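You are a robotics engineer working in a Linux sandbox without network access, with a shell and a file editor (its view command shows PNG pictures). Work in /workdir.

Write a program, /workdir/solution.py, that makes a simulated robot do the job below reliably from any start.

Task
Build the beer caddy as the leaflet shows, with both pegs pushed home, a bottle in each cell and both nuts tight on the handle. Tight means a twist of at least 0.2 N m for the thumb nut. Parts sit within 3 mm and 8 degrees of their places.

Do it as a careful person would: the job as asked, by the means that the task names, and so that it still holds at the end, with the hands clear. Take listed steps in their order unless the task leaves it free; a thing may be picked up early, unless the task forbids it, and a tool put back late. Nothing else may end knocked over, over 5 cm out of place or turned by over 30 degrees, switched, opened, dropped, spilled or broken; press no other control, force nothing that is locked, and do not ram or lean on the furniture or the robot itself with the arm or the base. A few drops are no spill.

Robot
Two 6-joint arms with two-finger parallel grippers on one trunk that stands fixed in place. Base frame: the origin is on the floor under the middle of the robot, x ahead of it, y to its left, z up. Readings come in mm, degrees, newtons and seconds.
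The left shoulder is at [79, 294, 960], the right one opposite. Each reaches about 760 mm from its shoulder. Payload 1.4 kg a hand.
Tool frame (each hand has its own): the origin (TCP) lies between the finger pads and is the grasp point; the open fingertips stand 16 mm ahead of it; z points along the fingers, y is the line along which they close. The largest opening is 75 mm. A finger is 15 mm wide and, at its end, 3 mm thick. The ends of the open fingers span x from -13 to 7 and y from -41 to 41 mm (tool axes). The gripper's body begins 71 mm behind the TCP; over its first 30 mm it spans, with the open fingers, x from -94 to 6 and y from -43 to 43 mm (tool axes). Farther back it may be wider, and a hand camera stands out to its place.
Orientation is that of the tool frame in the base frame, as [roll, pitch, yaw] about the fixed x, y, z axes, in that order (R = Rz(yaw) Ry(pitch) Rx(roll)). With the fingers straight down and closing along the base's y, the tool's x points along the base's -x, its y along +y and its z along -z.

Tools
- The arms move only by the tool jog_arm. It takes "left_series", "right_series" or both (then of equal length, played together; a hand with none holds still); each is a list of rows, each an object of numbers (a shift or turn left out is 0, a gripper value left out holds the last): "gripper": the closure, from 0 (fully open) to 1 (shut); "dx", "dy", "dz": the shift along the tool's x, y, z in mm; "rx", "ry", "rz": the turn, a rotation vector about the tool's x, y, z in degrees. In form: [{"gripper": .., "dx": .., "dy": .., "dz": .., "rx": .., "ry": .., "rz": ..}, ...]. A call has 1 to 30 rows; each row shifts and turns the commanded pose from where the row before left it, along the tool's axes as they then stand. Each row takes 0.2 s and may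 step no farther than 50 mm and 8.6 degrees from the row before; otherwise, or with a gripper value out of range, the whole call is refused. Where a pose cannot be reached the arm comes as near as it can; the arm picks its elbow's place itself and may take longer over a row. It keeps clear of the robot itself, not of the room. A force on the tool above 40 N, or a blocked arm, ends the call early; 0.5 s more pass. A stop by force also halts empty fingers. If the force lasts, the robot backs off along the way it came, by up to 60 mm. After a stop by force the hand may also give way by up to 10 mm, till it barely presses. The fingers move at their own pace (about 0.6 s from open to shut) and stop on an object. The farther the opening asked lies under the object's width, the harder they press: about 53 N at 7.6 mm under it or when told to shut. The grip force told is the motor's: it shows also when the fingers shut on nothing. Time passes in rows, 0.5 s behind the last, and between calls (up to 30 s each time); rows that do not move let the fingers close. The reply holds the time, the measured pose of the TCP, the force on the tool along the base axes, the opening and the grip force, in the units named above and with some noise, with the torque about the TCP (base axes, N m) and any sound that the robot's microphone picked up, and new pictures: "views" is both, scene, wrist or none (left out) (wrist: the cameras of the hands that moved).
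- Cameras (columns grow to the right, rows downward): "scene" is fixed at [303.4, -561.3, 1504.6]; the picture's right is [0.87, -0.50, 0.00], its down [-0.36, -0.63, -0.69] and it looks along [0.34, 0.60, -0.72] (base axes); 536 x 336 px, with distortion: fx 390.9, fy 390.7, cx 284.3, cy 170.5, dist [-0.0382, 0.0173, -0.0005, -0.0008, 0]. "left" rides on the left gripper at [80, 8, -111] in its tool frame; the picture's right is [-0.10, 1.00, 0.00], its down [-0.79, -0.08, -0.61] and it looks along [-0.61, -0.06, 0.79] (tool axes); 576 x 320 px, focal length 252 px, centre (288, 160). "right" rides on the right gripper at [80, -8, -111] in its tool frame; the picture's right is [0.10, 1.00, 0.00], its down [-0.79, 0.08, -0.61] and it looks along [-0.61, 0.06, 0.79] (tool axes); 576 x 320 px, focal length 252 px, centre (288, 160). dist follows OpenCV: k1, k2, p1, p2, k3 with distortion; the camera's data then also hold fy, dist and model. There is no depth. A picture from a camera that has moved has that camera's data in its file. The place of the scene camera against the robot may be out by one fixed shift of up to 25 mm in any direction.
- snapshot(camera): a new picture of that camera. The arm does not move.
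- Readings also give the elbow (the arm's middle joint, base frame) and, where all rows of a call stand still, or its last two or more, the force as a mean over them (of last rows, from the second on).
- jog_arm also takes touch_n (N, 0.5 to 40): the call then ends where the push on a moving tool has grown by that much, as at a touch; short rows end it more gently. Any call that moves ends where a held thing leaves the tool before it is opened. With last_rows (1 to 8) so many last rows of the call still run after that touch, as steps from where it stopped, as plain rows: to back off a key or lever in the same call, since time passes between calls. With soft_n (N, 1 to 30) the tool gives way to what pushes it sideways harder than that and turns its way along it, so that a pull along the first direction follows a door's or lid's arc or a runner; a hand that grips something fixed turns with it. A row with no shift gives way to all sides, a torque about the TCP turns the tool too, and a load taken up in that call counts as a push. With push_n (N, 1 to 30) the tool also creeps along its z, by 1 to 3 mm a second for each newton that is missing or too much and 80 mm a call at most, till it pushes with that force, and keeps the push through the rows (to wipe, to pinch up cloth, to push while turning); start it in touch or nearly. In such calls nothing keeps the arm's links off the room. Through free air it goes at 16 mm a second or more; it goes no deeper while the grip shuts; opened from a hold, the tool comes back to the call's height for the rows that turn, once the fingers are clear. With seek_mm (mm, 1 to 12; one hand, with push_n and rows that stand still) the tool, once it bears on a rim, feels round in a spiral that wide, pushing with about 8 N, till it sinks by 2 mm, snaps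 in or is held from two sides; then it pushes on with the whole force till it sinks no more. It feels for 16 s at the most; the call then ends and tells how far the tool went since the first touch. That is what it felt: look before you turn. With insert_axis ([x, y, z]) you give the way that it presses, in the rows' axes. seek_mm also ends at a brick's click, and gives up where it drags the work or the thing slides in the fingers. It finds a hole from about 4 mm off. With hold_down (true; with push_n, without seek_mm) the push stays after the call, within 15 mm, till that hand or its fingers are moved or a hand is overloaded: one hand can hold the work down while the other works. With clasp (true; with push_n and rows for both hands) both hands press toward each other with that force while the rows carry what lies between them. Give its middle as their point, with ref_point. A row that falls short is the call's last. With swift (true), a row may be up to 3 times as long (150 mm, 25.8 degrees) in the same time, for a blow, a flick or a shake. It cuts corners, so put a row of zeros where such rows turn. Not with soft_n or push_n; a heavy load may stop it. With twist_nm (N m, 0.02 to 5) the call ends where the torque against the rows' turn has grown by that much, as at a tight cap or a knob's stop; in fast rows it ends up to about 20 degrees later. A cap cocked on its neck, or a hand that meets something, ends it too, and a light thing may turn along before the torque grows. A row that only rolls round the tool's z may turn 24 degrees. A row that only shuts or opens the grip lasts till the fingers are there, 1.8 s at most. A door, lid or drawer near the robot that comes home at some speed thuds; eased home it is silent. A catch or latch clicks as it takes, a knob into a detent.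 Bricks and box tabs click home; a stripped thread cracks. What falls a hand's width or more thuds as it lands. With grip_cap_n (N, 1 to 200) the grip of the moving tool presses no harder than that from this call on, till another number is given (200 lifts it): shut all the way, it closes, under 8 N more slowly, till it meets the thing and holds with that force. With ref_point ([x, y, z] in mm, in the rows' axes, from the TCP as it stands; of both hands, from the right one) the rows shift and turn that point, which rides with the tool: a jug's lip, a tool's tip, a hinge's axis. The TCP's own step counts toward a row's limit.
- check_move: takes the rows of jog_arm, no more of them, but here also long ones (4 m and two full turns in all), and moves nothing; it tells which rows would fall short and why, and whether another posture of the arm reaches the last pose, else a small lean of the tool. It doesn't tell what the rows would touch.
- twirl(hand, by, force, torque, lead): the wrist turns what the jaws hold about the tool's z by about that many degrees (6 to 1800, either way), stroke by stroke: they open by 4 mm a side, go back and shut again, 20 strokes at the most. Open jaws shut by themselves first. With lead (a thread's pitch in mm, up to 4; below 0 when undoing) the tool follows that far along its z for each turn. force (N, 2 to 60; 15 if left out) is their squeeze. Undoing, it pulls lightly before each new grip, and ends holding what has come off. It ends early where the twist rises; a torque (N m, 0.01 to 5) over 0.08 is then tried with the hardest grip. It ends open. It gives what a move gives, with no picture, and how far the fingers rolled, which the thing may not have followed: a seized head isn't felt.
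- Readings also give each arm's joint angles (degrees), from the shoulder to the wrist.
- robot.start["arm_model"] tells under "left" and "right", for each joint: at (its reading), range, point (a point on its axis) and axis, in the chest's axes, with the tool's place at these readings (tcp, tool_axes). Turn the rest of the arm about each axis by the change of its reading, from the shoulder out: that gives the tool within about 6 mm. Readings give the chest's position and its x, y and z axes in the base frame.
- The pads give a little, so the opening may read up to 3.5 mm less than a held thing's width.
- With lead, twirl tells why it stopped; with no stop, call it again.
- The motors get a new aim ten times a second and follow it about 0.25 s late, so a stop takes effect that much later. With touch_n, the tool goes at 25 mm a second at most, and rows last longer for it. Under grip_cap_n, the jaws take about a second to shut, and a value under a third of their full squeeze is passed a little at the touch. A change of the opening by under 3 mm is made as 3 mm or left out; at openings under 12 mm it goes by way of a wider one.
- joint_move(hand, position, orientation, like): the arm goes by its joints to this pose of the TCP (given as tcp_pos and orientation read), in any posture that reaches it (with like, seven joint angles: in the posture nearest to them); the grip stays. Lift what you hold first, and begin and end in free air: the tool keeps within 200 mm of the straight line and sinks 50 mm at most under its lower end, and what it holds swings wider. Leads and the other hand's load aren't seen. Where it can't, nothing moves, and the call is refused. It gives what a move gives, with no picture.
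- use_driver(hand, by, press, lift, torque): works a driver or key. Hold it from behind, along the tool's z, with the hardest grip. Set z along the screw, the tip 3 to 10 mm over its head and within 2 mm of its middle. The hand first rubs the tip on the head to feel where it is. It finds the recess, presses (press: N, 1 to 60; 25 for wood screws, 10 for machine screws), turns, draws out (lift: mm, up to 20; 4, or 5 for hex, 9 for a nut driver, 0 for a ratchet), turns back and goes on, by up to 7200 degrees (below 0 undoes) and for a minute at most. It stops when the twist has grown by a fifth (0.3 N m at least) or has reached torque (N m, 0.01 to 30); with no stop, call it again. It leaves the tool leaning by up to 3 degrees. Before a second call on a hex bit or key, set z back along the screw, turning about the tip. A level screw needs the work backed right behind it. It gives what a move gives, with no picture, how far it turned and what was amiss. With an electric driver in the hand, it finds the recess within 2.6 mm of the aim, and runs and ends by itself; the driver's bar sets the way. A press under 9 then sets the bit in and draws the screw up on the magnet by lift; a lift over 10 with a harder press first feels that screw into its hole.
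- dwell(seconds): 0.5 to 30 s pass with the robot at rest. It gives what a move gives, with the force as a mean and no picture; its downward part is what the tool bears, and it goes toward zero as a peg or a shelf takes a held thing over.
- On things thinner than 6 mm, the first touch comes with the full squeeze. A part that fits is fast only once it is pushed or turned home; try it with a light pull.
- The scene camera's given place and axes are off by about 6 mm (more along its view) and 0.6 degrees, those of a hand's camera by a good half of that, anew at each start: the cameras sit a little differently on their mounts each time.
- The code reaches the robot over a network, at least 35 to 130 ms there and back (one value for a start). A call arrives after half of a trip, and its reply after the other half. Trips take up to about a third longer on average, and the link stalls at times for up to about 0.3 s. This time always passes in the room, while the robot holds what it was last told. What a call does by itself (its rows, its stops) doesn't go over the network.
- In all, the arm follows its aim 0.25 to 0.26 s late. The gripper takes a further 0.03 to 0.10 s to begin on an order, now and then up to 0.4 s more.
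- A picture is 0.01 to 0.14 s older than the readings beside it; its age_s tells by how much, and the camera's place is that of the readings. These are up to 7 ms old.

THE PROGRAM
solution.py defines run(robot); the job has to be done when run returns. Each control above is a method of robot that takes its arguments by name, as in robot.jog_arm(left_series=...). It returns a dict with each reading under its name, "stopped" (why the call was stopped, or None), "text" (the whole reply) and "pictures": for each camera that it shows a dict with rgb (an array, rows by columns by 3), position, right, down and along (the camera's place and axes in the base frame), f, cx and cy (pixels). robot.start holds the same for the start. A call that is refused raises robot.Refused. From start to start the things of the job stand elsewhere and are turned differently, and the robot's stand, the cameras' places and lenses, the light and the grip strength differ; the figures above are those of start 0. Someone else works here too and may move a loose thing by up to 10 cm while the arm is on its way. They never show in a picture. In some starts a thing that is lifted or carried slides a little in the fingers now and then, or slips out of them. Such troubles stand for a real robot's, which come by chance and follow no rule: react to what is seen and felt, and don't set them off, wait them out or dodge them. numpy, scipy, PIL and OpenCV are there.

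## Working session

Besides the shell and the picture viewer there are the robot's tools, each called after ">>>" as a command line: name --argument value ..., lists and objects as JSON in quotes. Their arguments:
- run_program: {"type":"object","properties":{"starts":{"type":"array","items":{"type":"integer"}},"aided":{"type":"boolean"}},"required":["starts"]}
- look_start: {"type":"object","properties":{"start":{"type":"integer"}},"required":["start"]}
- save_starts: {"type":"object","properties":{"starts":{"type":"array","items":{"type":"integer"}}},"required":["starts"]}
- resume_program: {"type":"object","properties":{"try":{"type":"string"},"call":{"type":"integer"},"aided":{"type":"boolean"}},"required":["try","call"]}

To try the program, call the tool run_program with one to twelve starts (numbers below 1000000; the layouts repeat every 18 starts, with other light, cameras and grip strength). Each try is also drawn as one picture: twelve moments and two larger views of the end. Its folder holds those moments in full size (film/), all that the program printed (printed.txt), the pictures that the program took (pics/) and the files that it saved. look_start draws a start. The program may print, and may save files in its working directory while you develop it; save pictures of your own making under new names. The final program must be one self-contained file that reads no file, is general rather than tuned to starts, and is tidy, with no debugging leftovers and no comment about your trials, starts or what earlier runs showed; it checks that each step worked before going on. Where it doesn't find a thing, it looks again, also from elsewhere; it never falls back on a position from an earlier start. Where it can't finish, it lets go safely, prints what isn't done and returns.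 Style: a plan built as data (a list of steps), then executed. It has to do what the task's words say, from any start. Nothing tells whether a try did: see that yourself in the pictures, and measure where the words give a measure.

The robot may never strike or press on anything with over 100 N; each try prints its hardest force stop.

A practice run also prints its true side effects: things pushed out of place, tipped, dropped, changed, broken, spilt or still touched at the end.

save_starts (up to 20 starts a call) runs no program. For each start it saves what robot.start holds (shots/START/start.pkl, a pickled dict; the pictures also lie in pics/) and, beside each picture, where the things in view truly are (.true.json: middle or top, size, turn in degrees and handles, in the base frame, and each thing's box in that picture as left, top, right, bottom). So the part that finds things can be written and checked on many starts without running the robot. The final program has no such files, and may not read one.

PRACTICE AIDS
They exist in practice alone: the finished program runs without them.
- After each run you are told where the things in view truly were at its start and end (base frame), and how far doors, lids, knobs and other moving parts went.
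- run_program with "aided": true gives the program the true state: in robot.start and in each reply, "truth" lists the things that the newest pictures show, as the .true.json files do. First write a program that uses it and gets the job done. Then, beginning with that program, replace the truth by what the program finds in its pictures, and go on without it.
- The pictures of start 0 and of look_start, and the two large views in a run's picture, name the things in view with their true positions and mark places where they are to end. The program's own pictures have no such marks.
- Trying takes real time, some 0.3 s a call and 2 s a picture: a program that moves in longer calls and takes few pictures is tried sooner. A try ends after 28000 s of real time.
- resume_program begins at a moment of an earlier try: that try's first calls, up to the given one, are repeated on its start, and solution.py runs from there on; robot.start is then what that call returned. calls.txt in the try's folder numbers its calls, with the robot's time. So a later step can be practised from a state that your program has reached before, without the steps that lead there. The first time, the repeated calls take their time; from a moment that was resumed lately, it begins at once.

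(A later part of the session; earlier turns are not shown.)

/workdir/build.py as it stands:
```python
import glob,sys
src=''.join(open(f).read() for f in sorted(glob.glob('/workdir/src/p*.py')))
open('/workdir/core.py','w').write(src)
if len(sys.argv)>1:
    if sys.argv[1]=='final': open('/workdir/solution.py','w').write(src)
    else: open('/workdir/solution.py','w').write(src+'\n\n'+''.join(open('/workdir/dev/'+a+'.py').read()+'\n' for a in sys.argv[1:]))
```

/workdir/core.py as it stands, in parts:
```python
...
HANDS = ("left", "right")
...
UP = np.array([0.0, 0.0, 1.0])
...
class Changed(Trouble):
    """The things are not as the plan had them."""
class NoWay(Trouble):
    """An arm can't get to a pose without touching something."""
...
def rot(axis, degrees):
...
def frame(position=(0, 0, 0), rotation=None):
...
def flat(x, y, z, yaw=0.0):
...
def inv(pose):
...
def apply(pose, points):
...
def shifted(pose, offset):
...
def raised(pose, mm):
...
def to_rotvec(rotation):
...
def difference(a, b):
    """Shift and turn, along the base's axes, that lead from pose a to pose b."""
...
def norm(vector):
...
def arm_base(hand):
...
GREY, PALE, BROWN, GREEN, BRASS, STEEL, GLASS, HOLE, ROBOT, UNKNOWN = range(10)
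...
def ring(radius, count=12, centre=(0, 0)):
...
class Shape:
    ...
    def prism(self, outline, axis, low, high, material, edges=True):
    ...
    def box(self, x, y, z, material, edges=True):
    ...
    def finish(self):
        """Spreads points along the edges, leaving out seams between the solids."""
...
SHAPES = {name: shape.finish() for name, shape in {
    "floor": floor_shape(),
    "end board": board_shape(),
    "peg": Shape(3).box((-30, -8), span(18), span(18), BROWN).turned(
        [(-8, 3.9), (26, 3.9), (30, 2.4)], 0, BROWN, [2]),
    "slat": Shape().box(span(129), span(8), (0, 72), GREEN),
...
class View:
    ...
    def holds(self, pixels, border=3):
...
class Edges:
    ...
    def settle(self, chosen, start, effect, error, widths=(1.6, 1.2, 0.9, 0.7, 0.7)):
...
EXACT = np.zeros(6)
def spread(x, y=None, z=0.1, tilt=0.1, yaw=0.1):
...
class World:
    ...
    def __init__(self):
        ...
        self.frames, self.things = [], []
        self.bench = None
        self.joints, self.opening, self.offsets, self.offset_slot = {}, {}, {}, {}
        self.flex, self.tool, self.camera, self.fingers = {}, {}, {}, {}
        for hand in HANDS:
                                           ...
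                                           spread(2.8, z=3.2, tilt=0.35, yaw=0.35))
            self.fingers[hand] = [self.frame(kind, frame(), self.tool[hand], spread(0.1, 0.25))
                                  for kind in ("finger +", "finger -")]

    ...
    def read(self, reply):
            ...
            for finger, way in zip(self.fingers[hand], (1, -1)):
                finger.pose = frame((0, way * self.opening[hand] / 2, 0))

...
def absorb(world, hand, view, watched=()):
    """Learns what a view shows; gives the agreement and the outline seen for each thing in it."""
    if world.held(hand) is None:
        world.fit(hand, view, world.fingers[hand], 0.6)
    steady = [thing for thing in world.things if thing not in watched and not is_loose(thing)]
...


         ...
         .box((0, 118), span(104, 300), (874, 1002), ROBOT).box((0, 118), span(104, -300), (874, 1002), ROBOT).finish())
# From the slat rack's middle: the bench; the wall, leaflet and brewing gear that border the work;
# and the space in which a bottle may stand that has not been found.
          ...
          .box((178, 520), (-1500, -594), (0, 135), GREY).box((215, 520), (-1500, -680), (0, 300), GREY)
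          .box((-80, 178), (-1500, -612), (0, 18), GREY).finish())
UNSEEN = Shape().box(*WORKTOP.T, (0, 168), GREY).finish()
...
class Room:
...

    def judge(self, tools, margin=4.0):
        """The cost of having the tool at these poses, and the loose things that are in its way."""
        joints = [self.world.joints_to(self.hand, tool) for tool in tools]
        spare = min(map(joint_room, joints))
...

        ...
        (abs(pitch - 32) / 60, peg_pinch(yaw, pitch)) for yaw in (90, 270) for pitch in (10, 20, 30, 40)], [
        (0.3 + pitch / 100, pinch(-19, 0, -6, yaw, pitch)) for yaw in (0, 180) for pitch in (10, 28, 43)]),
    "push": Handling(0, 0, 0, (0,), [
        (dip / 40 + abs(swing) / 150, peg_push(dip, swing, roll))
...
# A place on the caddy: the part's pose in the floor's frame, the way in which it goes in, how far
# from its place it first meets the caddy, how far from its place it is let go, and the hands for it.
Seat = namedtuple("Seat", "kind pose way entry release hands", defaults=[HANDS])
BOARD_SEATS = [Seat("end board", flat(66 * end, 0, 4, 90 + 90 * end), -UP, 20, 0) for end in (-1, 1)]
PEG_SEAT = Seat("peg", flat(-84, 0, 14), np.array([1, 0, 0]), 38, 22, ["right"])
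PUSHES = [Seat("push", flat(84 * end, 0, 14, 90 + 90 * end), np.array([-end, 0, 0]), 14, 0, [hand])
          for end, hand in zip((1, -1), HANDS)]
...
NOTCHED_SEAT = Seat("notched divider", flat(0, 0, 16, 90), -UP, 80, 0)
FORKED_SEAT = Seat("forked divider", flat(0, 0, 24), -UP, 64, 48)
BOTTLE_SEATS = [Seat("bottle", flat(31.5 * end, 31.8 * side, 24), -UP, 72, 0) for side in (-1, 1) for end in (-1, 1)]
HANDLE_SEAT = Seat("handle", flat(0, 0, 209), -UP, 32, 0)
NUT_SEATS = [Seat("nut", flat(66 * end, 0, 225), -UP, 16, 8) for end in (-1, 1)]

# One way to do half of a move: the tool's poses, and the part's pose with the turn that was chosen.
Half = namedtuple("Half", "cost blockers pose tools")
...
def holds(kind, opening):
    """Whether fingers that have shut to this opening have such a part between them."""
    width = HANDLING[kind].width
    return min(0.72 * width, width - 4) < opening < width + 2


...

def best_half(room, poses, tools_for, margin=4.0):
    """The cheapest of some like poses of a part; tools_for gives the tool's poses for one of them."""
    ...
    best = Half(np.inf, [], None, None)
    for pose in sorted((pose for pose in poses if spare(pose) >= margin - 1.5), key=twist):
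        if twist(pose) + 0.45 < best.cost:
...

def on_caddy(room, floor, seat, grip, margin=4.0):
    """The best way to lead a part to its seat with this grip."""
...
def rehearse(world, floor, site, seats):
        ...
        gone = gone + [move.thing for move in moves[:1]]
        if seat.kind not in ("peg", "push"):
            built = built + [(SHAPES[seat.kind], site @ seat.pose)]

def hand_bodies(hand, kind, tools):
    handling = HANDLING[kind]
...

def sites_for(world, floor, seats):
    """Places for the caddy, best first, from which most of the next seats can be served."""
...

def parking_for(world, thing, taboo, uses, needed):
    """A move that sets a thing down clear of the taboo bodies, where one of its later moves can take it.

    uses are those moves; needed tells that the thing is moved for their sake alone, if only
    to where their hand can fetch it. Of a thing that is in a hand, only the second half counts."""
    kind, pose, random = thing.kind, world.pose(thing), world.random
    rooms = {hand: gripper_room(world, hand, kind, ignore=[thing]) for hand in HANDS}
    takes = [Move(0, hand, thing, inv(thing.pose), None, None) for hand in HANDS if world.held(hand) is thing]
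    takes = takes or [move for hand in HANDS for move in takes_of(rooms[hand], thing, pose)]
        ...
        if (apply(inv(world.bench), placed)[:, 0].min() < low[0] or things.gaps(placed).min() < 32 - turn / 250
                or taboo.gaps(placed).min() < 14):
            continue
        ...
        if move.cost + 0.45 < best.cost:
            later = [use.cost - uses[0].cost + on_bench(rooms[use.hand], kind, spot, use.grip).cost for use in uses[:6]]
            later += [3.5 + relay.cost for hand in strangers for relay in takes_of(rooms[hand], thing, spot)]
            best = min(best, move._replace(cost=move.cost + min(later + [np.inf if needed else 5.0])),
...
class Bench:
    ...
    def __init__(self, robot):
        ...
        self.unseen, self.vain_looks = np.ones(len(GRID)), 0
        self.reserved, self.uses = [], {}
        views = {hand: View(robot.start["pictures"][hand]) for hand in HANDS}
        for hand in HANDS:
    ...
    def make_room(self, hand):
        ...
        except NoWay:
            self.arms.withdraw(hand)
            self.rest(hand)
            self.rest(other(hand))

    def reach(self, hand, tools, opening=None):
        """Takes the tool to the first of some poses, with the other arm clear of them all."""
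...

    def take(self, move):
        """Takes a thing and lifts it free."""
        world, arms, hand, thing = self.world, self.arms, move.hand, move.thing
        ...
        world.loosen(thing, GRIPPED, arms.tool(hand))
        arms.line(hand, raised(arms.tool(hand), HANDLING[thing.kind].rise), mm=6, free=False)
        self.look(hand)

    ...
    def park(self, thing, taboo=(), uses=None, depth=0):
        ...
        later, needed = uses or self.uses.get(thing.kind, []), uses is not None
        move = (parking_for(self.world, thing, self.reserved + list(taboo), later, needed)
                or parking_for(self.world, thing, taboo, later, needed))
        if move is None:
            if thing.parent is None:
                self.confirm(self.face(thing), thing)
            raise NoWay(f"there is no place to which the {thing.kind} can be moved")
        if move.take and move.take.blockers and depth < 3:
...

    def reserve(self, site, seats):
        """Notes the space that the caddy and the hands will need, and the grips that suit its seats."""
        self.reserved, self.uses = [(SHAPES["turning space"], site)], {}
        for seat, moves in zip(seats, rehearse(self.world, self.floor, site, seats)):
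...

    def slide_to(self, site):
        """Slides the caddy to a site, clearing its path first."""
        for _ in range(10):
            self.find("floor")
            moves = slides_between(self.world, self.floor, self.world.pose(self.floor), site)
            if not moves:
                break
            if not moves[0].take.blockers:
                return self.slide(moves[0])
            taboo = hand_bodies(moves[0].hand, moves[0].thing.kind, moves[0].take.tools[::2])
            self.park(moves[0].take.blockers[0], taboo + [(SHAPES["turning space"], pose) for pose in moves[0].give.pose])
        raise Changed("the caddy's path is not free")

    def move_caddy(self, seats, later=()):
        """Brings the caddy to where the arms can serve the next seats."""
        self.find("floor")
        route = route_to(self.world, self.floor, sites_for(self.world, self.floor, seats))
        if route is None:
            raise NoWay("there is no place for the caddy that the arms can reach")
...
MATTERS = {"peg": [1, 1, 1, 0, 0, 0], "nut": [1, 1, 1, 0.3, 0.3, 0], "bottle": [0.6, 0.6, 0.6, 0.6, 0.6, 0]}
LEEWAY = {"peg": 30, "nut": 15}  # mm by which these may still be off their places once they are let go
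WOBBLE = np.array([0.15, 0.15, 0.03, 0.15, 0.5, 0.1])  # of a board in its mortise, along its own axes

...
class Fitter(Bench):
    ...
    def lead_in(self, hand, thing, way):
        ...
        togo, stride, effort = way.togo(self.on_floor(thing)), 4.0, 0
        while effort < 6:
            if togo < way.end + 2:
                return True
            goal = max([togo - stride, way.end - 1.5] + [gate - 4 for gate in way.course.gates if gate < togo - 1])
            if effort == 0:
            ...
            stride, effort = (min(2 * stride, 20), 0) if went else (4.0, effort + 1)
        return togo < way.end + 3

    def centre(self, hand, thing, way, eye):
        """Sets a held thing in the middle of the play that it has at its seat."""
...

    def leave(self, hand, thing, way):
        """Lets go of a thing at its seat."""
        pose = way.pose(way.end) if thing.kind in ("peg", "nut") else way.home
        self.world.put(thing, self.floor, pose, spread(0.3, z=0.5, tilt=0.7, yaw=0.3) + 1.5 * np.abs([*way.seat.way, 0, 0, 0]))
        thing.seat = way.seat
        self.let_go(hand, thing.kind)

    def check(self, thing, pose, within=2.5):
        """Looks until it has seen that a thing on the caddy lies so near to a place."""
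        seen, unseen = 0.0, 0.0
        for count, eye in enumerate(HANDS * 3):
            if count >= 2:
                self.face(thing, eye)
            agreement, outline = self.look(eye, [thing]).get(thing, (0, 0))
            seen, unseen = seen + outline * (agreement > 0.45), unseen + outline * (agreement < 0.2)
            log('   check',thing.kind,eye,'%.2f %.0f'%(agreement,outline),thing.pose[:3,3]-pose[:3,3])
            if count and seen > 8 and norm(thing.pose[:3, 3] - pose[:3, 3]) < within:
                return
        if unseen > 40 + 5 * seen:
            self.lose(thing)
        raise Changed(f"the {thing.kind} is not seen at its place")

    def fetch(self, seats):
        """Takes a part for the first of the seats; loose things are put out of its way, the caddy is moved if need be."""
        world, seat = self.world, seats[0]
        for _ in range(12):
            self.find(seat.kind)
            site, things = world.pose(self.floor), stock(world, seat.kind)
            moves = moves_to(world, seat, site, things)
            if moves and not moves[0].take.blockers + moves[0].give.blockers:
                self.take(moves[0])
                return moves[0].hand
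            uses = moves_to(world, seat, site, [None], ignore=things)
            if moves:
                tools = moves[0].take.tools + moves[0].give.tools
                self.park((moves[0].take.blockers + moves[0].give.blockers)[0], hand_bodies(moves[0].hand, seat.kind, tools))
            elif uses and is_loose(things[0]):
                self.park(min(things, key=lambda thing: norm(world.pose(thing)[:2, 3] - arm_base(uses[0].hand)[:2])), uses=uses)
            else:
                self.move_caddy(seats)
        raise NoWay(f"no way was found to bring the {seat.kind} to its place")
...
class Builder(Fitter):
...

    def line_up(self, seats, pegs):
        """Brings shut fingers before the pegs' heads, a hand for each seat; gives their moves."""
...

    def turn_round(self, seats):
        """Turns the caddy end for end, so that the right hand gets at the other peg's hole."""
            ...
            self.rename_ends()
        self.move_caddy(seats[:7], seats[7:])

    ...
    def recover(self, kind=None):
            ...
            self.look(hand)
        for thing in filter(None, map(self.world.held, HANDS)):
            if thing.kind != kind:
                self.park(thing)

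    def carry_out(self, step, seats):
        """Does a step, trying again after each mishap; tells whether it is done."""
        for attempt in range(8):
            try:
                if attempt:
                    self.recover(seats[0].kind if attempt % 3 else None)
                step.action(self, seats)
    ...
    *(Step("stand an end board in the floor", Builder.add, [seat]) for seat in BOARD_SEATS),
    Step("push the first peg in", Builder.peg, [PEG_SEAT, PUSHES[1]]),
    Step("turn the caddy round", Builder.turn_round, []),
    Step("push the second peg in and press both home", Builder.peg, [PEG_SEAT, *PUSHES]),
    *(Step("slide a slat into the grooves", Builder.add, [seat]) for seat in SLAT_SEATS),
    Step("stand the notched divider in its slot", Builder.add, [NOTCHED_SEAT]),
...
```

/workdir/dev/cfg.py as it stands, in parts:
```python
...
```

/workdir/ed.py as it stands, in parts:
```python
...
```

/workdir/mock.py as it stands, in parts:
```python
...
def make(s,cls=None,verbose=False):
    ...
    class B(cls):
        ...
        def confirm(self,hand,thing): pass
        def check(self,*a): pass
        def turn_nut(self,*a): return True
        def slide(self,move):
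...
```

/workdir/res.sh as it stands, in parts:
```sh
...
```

```bash
cd /workdir && cp -r src src_034 && cat > e50.py <<'E'
from ed import *
# fingers: fresh doubt at each reading
sub('p4','''                finger.pose = frame((0, way * self.opening[hand] / 2, 0))''','''                self.put(finger, self.tool[hand], frame((0, way * self.opening[hand] / 2, 0)), spread(0.15, 0.3, 0.15))''')
sub('p4','''[self.frame(kind, frame(), self.tool[hand], spread(0.1, 0.25))
                                  for kind in ("finger +", "finger -")]''','''[self.frame(kind, frame(), self.tool[hand], EXACT) for kind in ("finger +", "finger -")]''')
sub('p4','''        self.bench = None
        self.joints,''','''        self.bench = None
        self.margin = 4.0  # mm that a hand at work keeps from other things
        self.joints,''')
sub('p5','''    if world.held(hand) is None:
        world.fit(hand, view, world.fingers[hand], 0.6)''','''    if world.held(hand) is None and world.opening[hand] > 15:
        world.fit(hand, view, world.fingers[hand], 0.6)''')
# hoses
sub('p6','''          .box((-80, 178), (-1500, -612), (0, 18), GREY).finish())''','''          .box((-66, 118), (-1500, -656), (0, 9), GREY).prism(ring(38, 16, (-27, -656)), 2, 0, 9, GREY)
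          .prism(ring(38, 16, (79, -656)), 2, 0, 9, GREY).finish())''')
sub('p6','the wall, leaflet and brewing gear that','the wall, leaflet, brewing gear and hoses that')
sub('p6','''    def judge(self, tools, margin=4.0):
        """The cost of having the tool at these poses, and the loose things that are in its way."""
''','''    def judge(self, tools, margin=None):
        """The cost of having the tool at these poses, and the loose things that are in its way."""
        margin = margin or self.world.margin
''')
sub('p8','def best_half(room, poses, tools_for, margin=4.0):','def best_half(room, poses, tools_for, margin=None):')
sub('p8','if spare(pose) >= margin - 1.5)','if spare(pose) >= (margin or room.world.margin) - 1.5)')
sub('p8','def on_caddy(room, floor, seat, grip, margin=4.0):','def on_caddy(room, floor, seat, grip, margin=None):')
# peg grips
sub('p8','''        (0.3 + pitch / 100, pinch(-19, 0, -6, yaw, pitch)) for yaw in (0, 180) for pitch in (10, 28, 43)]),
''','''        (0.3 + pitch / 100 + (x > 0), pinch(x, 0, -6, yaw, pitch))
        for x in (-19, 14) for yaw in (0, 180) for pitch in (10, 28, 43)]),
    "pinch": Handling(18, 14, 0, (0,), [
        (0, pinch(-24, 0, -6, yaw, pitch)) for yaw, pitch in ((0, 39), (0, 42), (180, -30), (180, -33), (180, -36))]),
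''')
sub('p8','''# from its place it first meets the caddy, how far from its place it is let go, and the hands for it.
Seat = namedtuple("Seat", "kind pose way entry release hands", defaults=[HANDS])''','''# from its place it first meets the caddy, how far from its place it is let go, the hands for it,
# and the seat of the part that has to stand true for it. A "pinch" or "push" is work on a peg.
Seat = namedtuple("Seat", "kind pose way entry release hands through", defaults=[HANDS, None])''')
sub('p8','''38, 22, ["right"])
''','''38, 22, ["right"], BOARD_SEATS[0])
PINCH = Seat("pinch", PEG_SEAT.pose, PEG_SEAT.way, 26, 0, ["right"])
''')
sub('p8','-UP, 64, 48)','-UP, 64, 48, through=NOTCHED_SEAT)')
sub('p8','''    width = HANDLING[kind].width
    return min(0.72 * width, width - 4) < opening < width + 2''','''    width = HANDLING[kind].width
    narrowest = 8 if kind == "peg" else width  # a peg may be held by its shaft
    return min(0.72 * narrowest, narrowest - 4) < opening < width + 2''')
sub('p8','if seat.kind not in ("peg", "push"):','if seat.kind not in ("peg", "pinch", "push"):')
sub('p8','''NUT_SEATS = [Seat("nut", flat(66 * end, 0, 225), -UP, 16, 8) for end in (-1, 1)]
''','''NUT_SEATS = [Seat("nut", flat(66 * end, 0, 225), -UP, 16, 8) for end in (-1, 1)]
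BULK = [*BOARD_SEATS, *PUSHES, *SLAT_SEATS, *BOTTLE_SEATS, HANDLE_SEAT]
''')
sub('p8','''def parking_for(world, thing, taboo, uses, needed):
    """A move that sets a thing down clear of the taboo bodies, where one of its later moves can take it.

    uses are those moves; needed tells that the thing is moved for their sake alone, if only
    to where their hand can fetch it. Of a thing that is in a hand, only the second half counts."""''','''def room_beside(world, hand, thing, site):
    """The room for taking a thing once the finished caddy stands at a site."""
    caddy = [(SHAPES.get(seat.kind, SHAPES["peg"]), site @ seat.pose) for seat in BULK] + [(SHAPES["floor"], site)]
    return gripper_room(world, hand, thing.kind, ignore=[thing, *members(world, world.all("floor")[0])], extra=caddy)


def within_grasp(world, thing, site=None):
    """Whether a hand can take a thing, as things stand or with the finished caddy at a site."""
    return any(takes_of(gripper_room(world, hand, thing.kind, ignore=[thing]) if site is None
                        else room_beside(world, hand, thing, site), thing, world.pose(thing)) for hand in HANDS)


def parking_for(world, thing, taboo, uses, needed, site):
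    """A move that sets a thing down clear of the taboo bodies, where one of its later moves can take it.

    uses are those moves; needed tells that the thing is moved for their sake alone, if only to where their
    hand can fetch it; the caddy will stand at site. Of a thing in a hand, only the second half counts."""''')
sub('p8','''    takes = [Move(0, hand, thing, inv(thing.pose)''','''    afterwards = {hand: room_beside(world, hand, thing, site) for hand in HANDS} if not needed else rooms
    takes = [Move(0, hand, thing, inv(thing.pose)''')
sub('p8','on_bench(rooms[use.hand], kind, spot, use.grip).cost for use in uses[:6]]','on_bench(afterwards[use.hand], kind, spot, use.grip).cost for use in uses[:6]]')
sub('p8','takes_of(rooms[hand], thing, spot)]','takes_of(afterwards[hand], thing, spot)]')
# bench
sub('p9','''        self.reserved, self.uses = [], {}
''','''        self.site, self.reserved, self.uses = None, [], {}
''')
sub('p9','''    def take(self, move):
        """Takes a thing and lifts it free."""''','''    def take(self, move):
        """Takes a thing and lifts it free, or draws it out of its seat."""''')
sub('p9','''        arms.line(hand, raised(arms.tool(hand), HANDLING[thing.kind].rise), mm=6, free=False)
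''','''        seat, thing.seat = thing.seat, None
        way = -(seat.entry + 10) * world.pose(self.floor)[:3, :3] @ seat.way if seat else HANDLING[thing.kind].rise * UP
        arms.line(hand, shifted(arms.tool(hand), way), mm=6, free=False)
''')
sub('p9','''        move = (parking_for(self.world, thing, self.reserved + list(taboo), later, needed)
                or parking_for(self.world, thing, taboo, later, needed))
        if move is None:
            if thing.parent is None:
                self.confirm(self.face(thing), thing)
''','''        move = (parking_for(self.world, thing, self.reserved + list(taboo), later, needed, self.site)
                or parking_for(self.world, thing, taboo, later, needed, self.site))
        if move is None:
            if thing.parent is None:
                self.confirm(self.face(thing), thing)
                self.give_way(thing)
''')
sub('p9','''    def reserve(self, site, seats):''','''    def give_way(self, thing):
        """Slides the caddy off a thing that it hems in, once no nearer approach has helped."""
        world, now = self.world, self.world.pose(self.floor)
        if world.margin > 1 or within_grasp(world, thing):
            return
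        for site in (shifted(now, mm * rot("z", angle)[:, 0]) for mm in (50, 90) for angle in (0, 45, -45, 90, -90)):
            moves = slides_between(world, self.floor, now, site) if within_grasp(world, thing, site) else []
            if moves and not moves[0].take.blockers:
                return self.slide(moves[0])

    def reserve(self, site, seats):''')
sub('p9','''        self.reserved, self.uses = [(SHAPES["turning space"], site)], {}''','''        self.site, self.reserved, self.uses = site, [(SHAPES["turning space"], site)], {}''')
span('p9','''    def slide_to(self, site):''','''    def move_caddy(''','''    def slide_to(self, site):
        """Slides the caddy to a site; what lies in its path, or would be hemmed in by it, is moved first."""
        world = self.world
        for _ in range(12):
            self.find("floor")
            moves = slides_between(world, self.floor, world.pose(self.floor), site)
            if not moves:
                break
            near = [thing for thing in filter(is_loose, world.things) if norm(thing.pose[:2, 3] - site[:2, 3]) < 220]
            blockers = moves[0].take.blockers or [
                thing for thing in near if not within_grasp(world, thing, site) and within_grasp(world, thing)]
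            if not blockers:
                return self.slide(moves[0])
            taboo = hand_bodies(moves[0].hand, moves[0].thing.kind, moves[0].take.tools[::2])
            self.park(blockers[0], taboo + [(SHAPES["turning space"], pose) for pose in moves[0].give.pose])
        raise Changed("the caddy's path is not free")

''')
# fitting
sub('pa','''LEEWAY = {"peg": 30, "nut": 15}  # mm by which these may still be off their places once they are let go
''','''LEEWAY = {"peg": 30, "nut": 15, "bottle": 3}  # mm by which these may be off their places once they are let go
# How these may shift and turn in their seats, along the floor's axes.
PLAY = {"peg": [0.3, 0.3, 0.3, 5, 0.7, 0.5], "notched divider": [0.3, 0.3, 0.3, 0.3, 3, 0.3], "bottle": spread(1, tilt=0.3)}
''')
sub('pa','''        while effort < 6:
            if togo < way.end + 2:
                return True
''','''        while effort < 6 and togo > way.end + 2:
''')
sub('pa','''        return togo < way.end + 3

    def centre''','''        if togo < way.end + 3:  # it may have dropped in while it was still dipped
            self.press(hand, thing, way, [(way.end - 0.5, still, 0, 0.5 * seat.way)] * 3)
        return togo < way.end + 3

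    def centre''')
span('pa','''    def leave(self''',None,'''    def leave(self, hand, thing, way):
        """Lets go of a thing at its seat."""
        self.world.put(thing, self.floor, way.pose(way.end) if thing.kind in ("peg", "nut") else way.home, spread(0.3))
        thing.seat = way.seat
        self.let_go(hand, thing.kind)

    def sits(self, thing, seat, within=None):
        """Looks until it has seen where a part on the caddy lies; tells whether that is so near to its seat.

        Each further round of looks starts afresh, from better viewpoints and with more doubt."""
        within, middle = within or LEEWAY.get(thing.kind, 2.5), thing.shape.corners.mean(0) * UP
        play = PLAY.get(thing.kind, spread(0.3, z=0.3, tilt=0.7, yaw=0.3))
        for doubt in (0, within / 2, within / 2 + 8):
            self.world.put(thing, self.floor, short_of(seat, doubt) if doubt else thing.pose,
                           play + (doubt or 0.5 + within / 5) * np.abs([*seat.way, 0, 0, 0]))
            scores = [(0, 1e-6)]
            for eye in HANDS:
                scores.append(self.look(self.face(thing, eye) if doubt else eye, [thing]).get(thing, (0, 0)))
            agreement, outline = np.array(scores).T
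            seen = outline.sum() > 8 and np.average(agreement, weights=outline) > 0.48
            log('   sits',thing.kind,np.array(scores[1:]).ravel(),apply(thing.pose, middle) - apply(seat.pose, middle),difference(seat.pose,thing.pose)[1])
            if seen and norm(apply(thing.pose, middle) - apply(seat.pose, middle)) < within:
                return True
        if seen:
            return False
        if outline.sum() > 15 and np.average(agreement, weights=outline) < 0.25:
            self.lose(thing)
        raise Changed(f"the {thing.kind} is not seen at its place")

    def free_hands(self, kept=None):
        """Sets down what the hands hold, except a part of the kind to be kept."""
        for thing in filter(None, map(self.world.held, HANDS)):
            if thing.kind != kept:
                self.park(thing)

    def fetch(self, seats):
        """Takes a part for the first of the seats, or the one that sits badly in it; gives the hand that has it.

        Loose things are put out of its way, and the caddy is moved if need be."""
        world, seat = self.world, seats[0]
        for _ in range(12):
            self.find(seat.kind)
            site, misfits = world.pose(self.floor), list(filter(None, [self.occupant(seat)]))
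            things = misfits or stock(world, seat.kind)
            moves = moves_to(world, seat, site, things, ignore=misfits)
            if moves and not moves[0].take.blockers + moves[0].give.blockers:
                self.take(moves[0])
                return moves[0].hand
            uses = moves_to(world, seat, site, [None], ignore=things)
            if moves:
                tools = moves[0].take.tools + moves[0].give.tools
                self.park((moves[0].take.blockers + moves[0].give.blockers)[0], hand_bodies(moves[0].hand, seat.kind, tools))
            elif uses and is_loose(things[0]):
                things.sort(key=lambda thing: norm(world.pose(thing)[:2, 3] - arm_base(uses[0].hand)[:2]))
                self.park(max(things, key=lambda thing: within_grasp(world, thing)), uses=uses)
            else:
                self.move_caddy(seats)
        raise NoWay(f"no way was found to bring the {seat.kind} to its place")

    def add(self, seats):
        """Fits a part to the first of the seats, unless one sits there as it should."""
        world, seat = self.world, seats[0]
        if self.occupant(seat) and self.sits(self.occupant(seat), seat):
            return
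        if seat.through:
            self.add([seat.through, *seats])
        self.free_hands(None if self.occupant(seat) else seat.kind)
        hand = next((hand for hand in HANDS if world.held(hand)), None) or self.fetch(seats)
        thing = world.held(hand)
        self.leave(hand, thing, self.fit(hand, thing, seat))
        if not self.sits(thing, seat):
            raise Changed(f"the {thing.kind} sits badly")
''')
span('pb','''    def line_up(self''','''    def turn_round(self''','''    def line_up(self, seats):
        """Brings a hand before the head of each seat's peg; gives their moves."""
        world, arms, pegs = self.world, self.arms, [self.occupant(seat._replace(kind="peg")) for seat in seats]
        handling = HANDLING[seats[0].kind]
        for _ in range(8):
            moves = [move for seat in seats for move in moves_to(world, seat, world.pose(self.floor), [None], ignore=pegs)[:1]]
            blocked = [move for move in moves if move.give.blockers]
            if len(moves) < len(seats):
                self.move_caddy(seats)
            elif blocked:
                self.park(blocked[0].give.blockers[0], hand_bodies(blocked[0].hand, seats[0].kind, blocked[0].give.tools))
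            else:
                break
        else:
            raise NoWay("the hands have no room to push")

        def tool(seat, move, togo):
            return world.pose(self.floor) @ short_of(seat, togo) @ move.grip

        opening = handling.width + handling.play
        for seat, move in zip(seats, moves):
            if move is moves[0]:
                self.reach(move.hand, [tool(seat, move, togo) for togo in (seat.entry + 22, 0)], opening)
            else:
                arms.travel(move.hand, world.joints_to(move.hand, tool(seat, move, seat.entry + 22)), opening)
            for _ in range(2):
                self.look(move.hand)
                arms.settle(move.hand, tool(seat, move, seat.entry + 18), 1.5, 2)
        return [move._replace(thing=peg) for move, peg in zip(moves, pegs)]

    def bear_on(self, seats, moves, last):
        """Pushes pegs in gently until nothing gives, then with a last series of forces (N)."""
        world, arms, floor = self.world, self.arms, self.world.pose(self.floor)
        hands, homes = [move.hand for move in moves], [floor @ seat.pose @ move.grip for seat, move in zip(seats, moves)]
        spots = [apply(inv(move.grip), (-30, 0, 0)) for move in moves]
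        ways, trims = np.array([floor[:3, :3] @ seat.way for seat in seats]), np.zeros((len(seats), 3))

        def errors():
            return np.array([apply(home, spot) - apply(arms.tool(hand), spot) for hand, home, spot in zip(hands, homes, spots)])

        def togo():
            return (errors() * ways).sum(1)

        def press(forces):
            trims[:] = np.clip(trims + 0.4 * (errors() - togo()[:, None] * ways), -5, 5)
            goals = [shifted(home, shift) for home, shift in zip(homes, trims - (togo()[:, None] - 3) * ways)]
            arms.send({hand: arms.steer(hand, [world.joints_to(hand, goal)] * len(forces),
                                        [(spot, force * way) for force in forces])[0]
                       for hand, goal, spot, way in zip(hands, goals, spots, ways)})

        for force in (1, 2, 3):
            before = np.inf
            while before - 1.5 > togo().mean() > -4 * len(seats):
                before = togo().mean()
                press([force] * 3)
                log('      push',force,togo(),*map(arms.force,hands))
        press(last)
        log('      push',togo(),*map(arms.force,hands))
        for seat, move in zip(seats, moves):
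            world.put(move.thing, self.floor, short_of(seat, 0.5), spread(1))
        arms.send({hand: list(np.linspace(arms.aim[hand], world.joints[hand], 4)) for hand in hands})
        self.touched(2.0)

    def back_off(self, seats, moves, within):
        """Takes the hands away from the pegs and makes sure that these are so near to home."""
        for seat, move in zip(seats, moves):
            way = self.world.pose(self.floor)[:3, :3] @ seat.way
            self.arms.line(move.hand, shifted(self.arms.tool(move.hand), -16 * way), mm=4, free=False)
            self.arms.withdraw(move.hand)
        if not all(self.sits(move.thing, seat, within) for seat, move in zip(seats, moves)):
            raise Changed("a peg is not home")

    def peg(self, seats):
        """Starts a peg in its hole, takes it anew by the sides of its head, which keeps it square, and pushes it in."""
        world, arms = self.world, self.arms
        self.add(seats)
        move, = self.line_up([PINCH])
        togo = (PINCH.pose - move.thing.pose)[:3, 3] @ PINCH.way
        tool = world.pose(self.floor) @ short_of(PINCH, togo) @ move.grip
        arms.line(move.hand, tool, mm=4)
        arms.settle(move.hand, tool, 1.5, 2)
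        held = holds("pinch", arms.grip(move.hand, 0))
        log('   pinch',togo,world.opening[move.hand],to_rotvec(move.grip[:3,:3]))
        if held:
            self.bear_on([PINCH], [move], [0.5])
        arms.grip(move.hand, HANDLING["pinch"].width + HANDLING["pinch"].play)
        self.back_off([PINCH], [move], 6)

    def press_home(self, seats):
        """Presses both pegs home, hand against hand; one that has come out is put back first."""
        for seat in PUSHES[::-1]:
            if not self.occupant(seat._replace(kind="peg")):
                self.turn_round([PEG_SEAT, PINCH, *seats])
                self.peg([PEG_SEAT, PINCH, *seats])
        moves = self.line_up(PUSHES)
        self.bear_on(PUSHES, moves, [4, 6, 8, 10, 10, 10, 10, 7, 4, 2, 2])
        self.back_off(PUSHES, moves, 1.8)

''')
sub('pb','self.move_caddy(seats[:7], seats[7:])','self.move_caddy(seats[:8], seats[8:])')
sub('pb','''                arms.withdraw(hand)
                return self.check(nut, seats[0].pose, 3.0)
''','''                arms.withdraw(hand)
                if self.sits(nut, seats[0], 3.0):
                    return
                raise Changed("the nut has seized above the handle")
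''')
sub('pb','''        for thing in filter(None, map(self.world.held, HANDS)):
            if thing.kind != kind:
                self.park(thing)
''','''        self.free_hands(kind)
''')
sub('pb','''        for attempt in range(8):
            try:
''','''        for attempt in range(8):
            self.world.margin = max(4.0 - attempt, 1.0)
            try:
''')
sub('pb','"""Does a step, trying again after each mishap; tells whether it is done."""','"""Does a step, trying again after each mishap and accepting less room; tells whether it is done."""')
sub('pc','''Builder.peg, [PEG_SEAT, PUSHES[1]]),''','''Builder.peg, [PEG_SEAT, PINCH]),''')
sub('pc','''    Step("push the second peg in and press both home", Builder.peg, [PEG_SEAT, *PUSHES]),
''','''    Step("push the second peg in", Builder.peg, [PEG_SEAT, PINCH]),
    Step("press both pegs home", Builder.press_home, PUSHES),
''')
sub('p8','''SHAPES.get(seat.kind, SHAPES["peg"])''','''SHAPES[seat.kind.replace("push", "peg")]''')
E
python e50.py && python build.py && sed -i 's/def check(self,\*a): pass/def sits(self,*a): return True/; s/def turn_nut(self,\*a): return True/def turn_nut(self,*a): return [1.0]\n        def line_up(self,seats): self.width=HANDLING[seats[0].kind].width; m=super().line_up(seats); self.ev.append("%s%d"%(seats[0].kind,round(np.degrees(np.arccos(-m[0].grip[2,2]))))); return m/' mock.py && (OMP_NUM_THREADS=1 python m4.py "range(0,9)" 7 > v/o1.txt 2>&1 & OMP_NUM_THREADS=1 python m4.py "range(9,18)" 7 > v/o2.txt 2>&1; wait; cat v/o1.txt v/o2.txt | cut -c1-420)
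```

```text
Still running in the background as job /tmp/bash_jobs.1000/8194fd7060ff (pid 8577).
```

```bash
sleep 240; cd /workdir; cat v/o1.txt v/o2.txt | cut -c1-420
```

```text
0 60s cpu, 408s sim l:h l:floor @441,96,110 l:end l:end r:peg r:b pinch33 r:peg r:end @395,34,4 l:end @385,48,118 r:peg pinch42 push35 [6] 
1 82s cpu, 641s sim l:h l:peg l:nut l:floor @455,67,111 l:end l:end l:b r:b r:peg r:b r:b r:b r:b r:b r:b pinch42 l:end @435,60,-165 r:end @435,50,116 l:peg r:peg r:b r:b pinch42 push50 [6] 
2 59s cpu, 475s sim l:h r:nut r:floor @419,8,108 l:end l:end r:peg r:peg r:b pinch42 l:end @414,-36,-164 r:end @386,-9,120 r:peg r:peg pinch42 push35 [6] 
3 90s cpu, 553s sim l:h l:peg l:floor @400,34,110 l:end l:end r:b r:peg r:b pinch42 l:end @384,-6,-172 r:end @350,1,126 r:peg r:peg r:b r:b r:b r:b pinch33 push40 [6] 
4 74s cpu, 460s sim r:nut l:floor @410,83,117 l:end l:end l:b r:peg pinch42 r:peg l:end @373,50,-143 r:end @350,60,126 r:peg r:peg pinch42 push40 [6] 
5 130s cpu, 632s sim l:h l:b r:floor @394,40,113 l:end l:end r:b r:peg r:b r:b pinch42 l:b l:end @363,-17,-138 r:nut r:end @350,-26,126 r:peg r:peg r:b r:b r:b r:b r:b r:b r:b r:b FAIL the hands have no room to push peg>line_up>line_up
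6 58s cpu, 455s sim l:h l:nut r:floor @464,3,104 l:end l:end l:b r:peg pinch42 l:end @435,-24,-166 r:end @435,8,115 r:peg r:b pinch42 push40 [6] 
7 111s cpu, 536s sim l:h r:b r:nut l:floor @350,158,122 l:end l:end r:peg l:b pinch33 l:peg l:end @350,150,-167 r:end @350,158,126 r:peg pinch33 l:end @402,132,90 l:nut push35 [6] 
8 74s cpu, 493s sim l:end l:end r:b r:peg r:peg r:b r:b pinch42 r:peg r:end @442,-16,24 l:b l:end @368,8,126 r:peg r:b pinch33 push29 [6] 
9 98s cpu, 615s sim l:b r:peg l:h l:nut r:floor @438,58,111 l:end l:end r:peg r:b pinch42 r:end @435,60,19 l:end @435,31,119 r:peg r:peg r:b r:b r:b r:b r:b r:b r:b pinch42 push50 [6] 
10 71s cpu, 530s sim l:b r:h l:floor @350,147,121 l:end l:end l:b r:peg r:b pinch42 l:end @359,101,-164 r:end @359,86,126 l:peg r:peg r:b pinch42 push40 [6] 
11 72s cpu, 398s sim l:h l:b r:nut r:floor @456,40,105 l:end l:end r:peg r:peg r:b r:b r:b r:b r:b r:b r:b r:b FAIL the hands have no room to push peg>line_up>line_up
12 92s cpu, 562s sim l:h l:b l:peg l:nut l:floor @351,144,124 l:end l:end r:peg r:b pinch33 l:nut l:end @418,77,-178 r:end @418,88,109 l:peg r:peg r:b pinch42 push29 [6] 
13 87s cpu, 495s sim l:end l:end r:peg l:b r:peg pinch42 l:h r:end @350,-39,121 l:b r:peg r:b r:b r:b r:b r:b r:b r:b r:b FAIL the hands have no room to push peg>line_up>line_up
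14 65s cpu, 438s sim l:h l:floor @400,33,113 l:end l:end r:peg r:b pinch33 l:b r:peg l:end @383,-35,-157 r:end @350,-22,122 r:peg pinch33 push40 [6] 
15 105s cpu, 523s sim l:h l:b l:floor @416,-5,106 l:end l:end r:b r:peg r:b pinch42 l:nut l:end @378,-28,-159 r:end @350,-47,121 r:peg r:b r:b r:b r:nut pinch33 push35 [6] 
16 74s cpu, 450s sim l:h l:floor @432,99,113 l:end l:end r:b r:peg r:b pinch42 l:nut r:end @386,97,27 l:end @354,75,122 r:peg pinch33 push40 [6] 
17 78s cpu, 501s sim l:h l:floor @386,90,119 l:end l:end r:b r:peg r:b pinch42 l:peg l:end @389,48,-169 r:end @364,39,126 l:peg r:peg r:b pinch42 push40 [6] 
```

```bash
cd /workdir && cat > e51.py <<'E'
from ed import *
span('p8','def hand_bodies(','def sites_for(','''def arm_space(world, hand, kind, tools):
    """The bodies of an arm that handles a kind of part at these poses of the tool."""
    opening = HANDLING[kind].width + HANDLING[kind].play
    return [body for tool in tools for body in world.arm_bodies(hand, world.joints_to(hand, tool), opening)]


''')
sub('p8','taboo.gaps(placed).min() < 14','taboo.gaps(placed).min() < 18')
E
python e51.py && sed -i 's/hand_bodies(/arm_space(self.world, /' src/p9_bench.py src/pa_fitting.py src/pb_finishing.py && python build.py && grep -n "arm_space" src/p[9ab]*.py && (OMP_NUM_THREADS=1 timeout 560 python m4.py "[1,3,5,9]" 7 > v/o1.txt 2>&1 & OMP_NUM_THREADS=1 timeout 560 python m4.py "[11,13,15,8]" 7 > v/o2.txt 2>&1; wait; cat v/o1.txt v/o2.txt | cut -c1-420)
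```

```text
src/p9_bench.py:212:            bodies = arm_space(self.world, move.hand, thing.kind, move.take.tools)
src/p9_bench.py:233:                self.reserved += arm_space(self.world, move.hand, seat.kind, move.give.tools[::2] + move.take.tools[:2])
src/p9_bench.py:273:            taboo = arm_space(self.world, moves[0].hand, moves[0].thing.kind, moves[0].take.tools[::2])
src/pa_fitting.py:231:                self.park((moves[0].take.blockers + moves[0].give.blockers)[0], arm_space(self.world, moves[0].hand, seat.kind, tools))
src/pb_finishing.py:21:                self.park(blocked[0].give.blockers[0], arm_space(self.world, blocked[0].hand, seats[0].kind, blocked[0].give.tools))
1 86s cpu, 585s sim l:h l:peg l:nut l:floor @455,67,111 l:end l:end l:b r:b r:peg r:b pinch42 l:peg r:peg r:peg l:nut l:end @468,32,-162 r:end @455,53,109 pinch42 push51 [6] 
3 87s cpu, 519s sim l:h l:peg l:floor @400,34,110 l:end l:end r:b r:peg r:b pinch42 l:end @357,17,-171 r:end @355,-17,125 r:peg r:b r:peg r:b pinch33 push40 [6] 
5 89s cpu, 498s sim l:h l:b r:floor @394,40,113 l:end l:end r:b r:peg r:b r:b pinch33 l:end @409,-1,-174 r:end @383,-1,121 r:peg r:peg pinch33 push22 [6] 
9 68s cpu, 520s sim l:b r:peg l:h l:nut r:floor @438,58,111 l:end l:end r:peg r:b pinch33 l:end @435,32,-161 r:end @435,40,119 r:peg r:peg r:b pinch42 push50 [6] 
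11 76s cpu, 508s sim l:h l:b r:nut r:floor @456,40,105 l:end l:end r:peg r:peg r:b pinch33 r:peg l:end @445,2,-157 r:end @385,53,121 r:peg pinch42 push35 [6] 
13 80s cpu, 467s sim l:end l:end r:peg r:b r:peg pinch42 l:h r:end @350,-29,122 l:b r:peg r:b r:nut pinch33 push35 [6] 
15 102s cpu, 480s sim l:h l:b l:floor @416,-5,106 l:end l:end r:b r:peg r:b pinch42 r:nut l:end @386,-31,-166 r:end @370,-35,124 r:peg r:b pinch33 push35 [6] 
8 77s cpu, 565s sim l:end l:end r:b r:peg r:peg r:b r:b pinch42 r:peg l:h l:end @415,-55,-155 r:b r:end @350,-50,121 r:peg r:peg r:b pinch33 push35 [6] 
```

```bash
cd /workdir && ./res.sh - "range(len(PLAN))" && python -c "import ast;ast.parse(open('solution.py').read())"
```

```text
(no output)
```

>>> run_program --starts '[11,6]'

```text
start 11: the program ran to its end; ended at 1265 s after 776 calls; force stops 0; side effects: none; picture: runs/036_start11/film.png
truly, at the start (base frame, mm): caddy floor middle [602.0, -29.0, 752.0], turned -108.0 degrees; end board middle [595.0, 322.0, 862.0], turned -90.0 degrees; locking peg middle [350.0, -71.0, 749.0], turned -84.0 degrees; side slat middle [360.0, 270.0, 780.0], turned -90.0 degrees; end board middle [595.0, 258.0, 862.0], turned 90.0 degrees; locking peg middle [410.0, -203.0, 749.0], turned -109.0 degrees; side slat middle [412.0, 270.0, 780.0], turned -90.0 degrees; notched divider middle [415.0, -255.0, 780.0], turned 0.0 degrees; forked divider middle [464.0, 270.0, 776.0], turned -90.0 degrees; handle bar middle [457.0, 146.0, 748.0], turned 175.0 degrees; stubby bottle middle [621.0, -197.0, 824.0], turned 109.0 degrees; stubby bottle middle [795.0, -269.0, 824.0], turned -3.0 degrees; stubby bottle middle [369.0, 20.0, 824.0], turned 155.0 degrees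; stubby bottle middle [586.0, -294.0, 824.0], turned 169.0 degrees; thumb nut middle [355.0, -185.0, 747.0], turned 44.0 degrees; thumb nut middle [458.0, 25.0, 747.0], turned -24.0 degrees
truly, at the end (base frame, mm): caddy floor middle [376.0, 40.0, 752.0], turned 118.0 degrees; end board middle [407.0, -18.0, 862.0], turned 118.0 degrees; locking peg middle [417.0, -34.0, 754.0], turned 22.0 degrees; side slat middle [432.0, 71.0, 800.0], turned -61.0 degrees; end board middle [345.0, 99.0, 862.0], turned -62.0 degrees; locking peg middle [336.0, 115.0, 754.0], turned 21.0 degrees; side slat middle [319.0, 10.0, 800.0], turned -62.0 degrees; notched divider middle [375.0, 40.0, 792.0], turned 28.0 degrees; forked divider middle [375.0, 40.0, 796.0], turned -61.0 degrees; handle bar middle [426.0, 407.0, 748.0], turned -161.0 degrees; stubby bottle middle [389.0, 82.0, 848.0], turned -170.0 degrees; stubby bottle middle [795.0, -269.0, 824.0], turned -3.0 degrees; stubby bottle middle [416.0, 28.0, 848.0], turned 132.0 degrees; stubby bottle middle [365.0, -3.0, 848.0], turned 154.0 degrees; thumb nut middle [355.0, -185.0, 747.0], turned 44.0 degrees; thumb nut middle [558.0, 396.0, 747.0], turned 13.0 degrees
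3: a peg is not home
3: a peg is not home
5: a peg is not home
14: there is no place to which the bottle can be moved
14: there is no place to which the bottle can be moved
14: there is no place to which the bottle can be moved
14: there is no place to which the bottle can be moved
14: there is no place to which the bottle can be moved
14: there is no place to which the bottle can be moved
14: there is no place to which the bottle can be moved
14: there is no place to which the bottle can be moved
GAVE UP at 14
real 1331 cpu 193

start 6: the program ran to its end; ended at 2421 s after 1423 calls; force stops 0; side effects: none; picture: runs/036_start6/film.png
truly, at the start (base frame, mm): caddy floor middle [599.0, -48.0, 752.0], turned -91.0 degrees; end board middle [645.0, 272.0, 862.0], turned -90.0 degrees; locking peg middle [546.0, -201.0, 749.0], turned -105.0 degrees; side slat middle [410.0, 220.0, 780.0], turned -90.0 degrees; end board middle [645.0, 208.0, 862.0], turned 90.0 degrees; locking peg middle [485.0, -221.0, 749.0], turned -67.0 degrees; side slat middle [462.0, 220.0, 780.0], turned -90.0 degrees; notched divider middle [465.0, -305.0, 780.0], turned 0.0 degrees; forked divider middle [514.0, 220.0, 776.0], turned -90.0 degrees; handle bar middle [471.0, 22.0, 748.0], turned 102.0 degrees; stubby bottle middle [710.0, -188.0, 824.0], turned 90.0 degrees; stubby bottle middle [736.0, -71.0, 824.0], turned 11.0 degrees; stubby bottle middle [627.0, -282.0, 824.0], turned 27.0 degrees; stubby bottle middle [405.0, -195.0, 824.0], turned 124.0 degrees; thumb nut middle [484.0, -396.0, 747.0], turned 67.0 degrees; thumb nut middle [446.0, -105.0, 747.0], turned 68.0 degrees
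truly, at the end (base frame, mm): caddy floor middle [434.0, 5.0, 752.0], turned 118.0 degrees; end board middle [465.0, -53.0, 862.0], turned 118.0 degrees; locking peg middle [474.0, -72.0, 754.0], turned -146.0 degrees; side slat middle [491.0, 35.0, 800.0], turned -62.0 degrees; end board middle [403.0, 63.0, 862.0], turned -62.0 degrees; locking peg middle [394.0, 81.0, 754.0], turned 22.0 degrees; side slat middle [377.0, -25.0, 800.0], turned -62.0 degrees; notched divider middle [434.0, 4.0, 792.0], turned 28.0 degrees; handle bar middle [434.0, 6.0, 957.0], turned 118.0 degrees; stubby bottle middle [423.0, -38.0, 848.0], turned 57.0 degrees; stubby bottle middle [444.0, 45.0, 848.0], turned 85.0 degrees; stubby bottle middle [391.0, 15.0, 848.0], turned 85.0 degrees; stubby bottle middle [478.0, -7.0, 848.0], turned 121.0 degrees; thumb nut middle [403.0, 63.0, 972.0], turned 80.0 degrees; thumb nut middle [465.0, -53.0, 972.0], turned 53.0 degrees; white hose middle [435.0, -496.0, 744.0]
13: the bottle sits badly
real 2811 cpu 665
```

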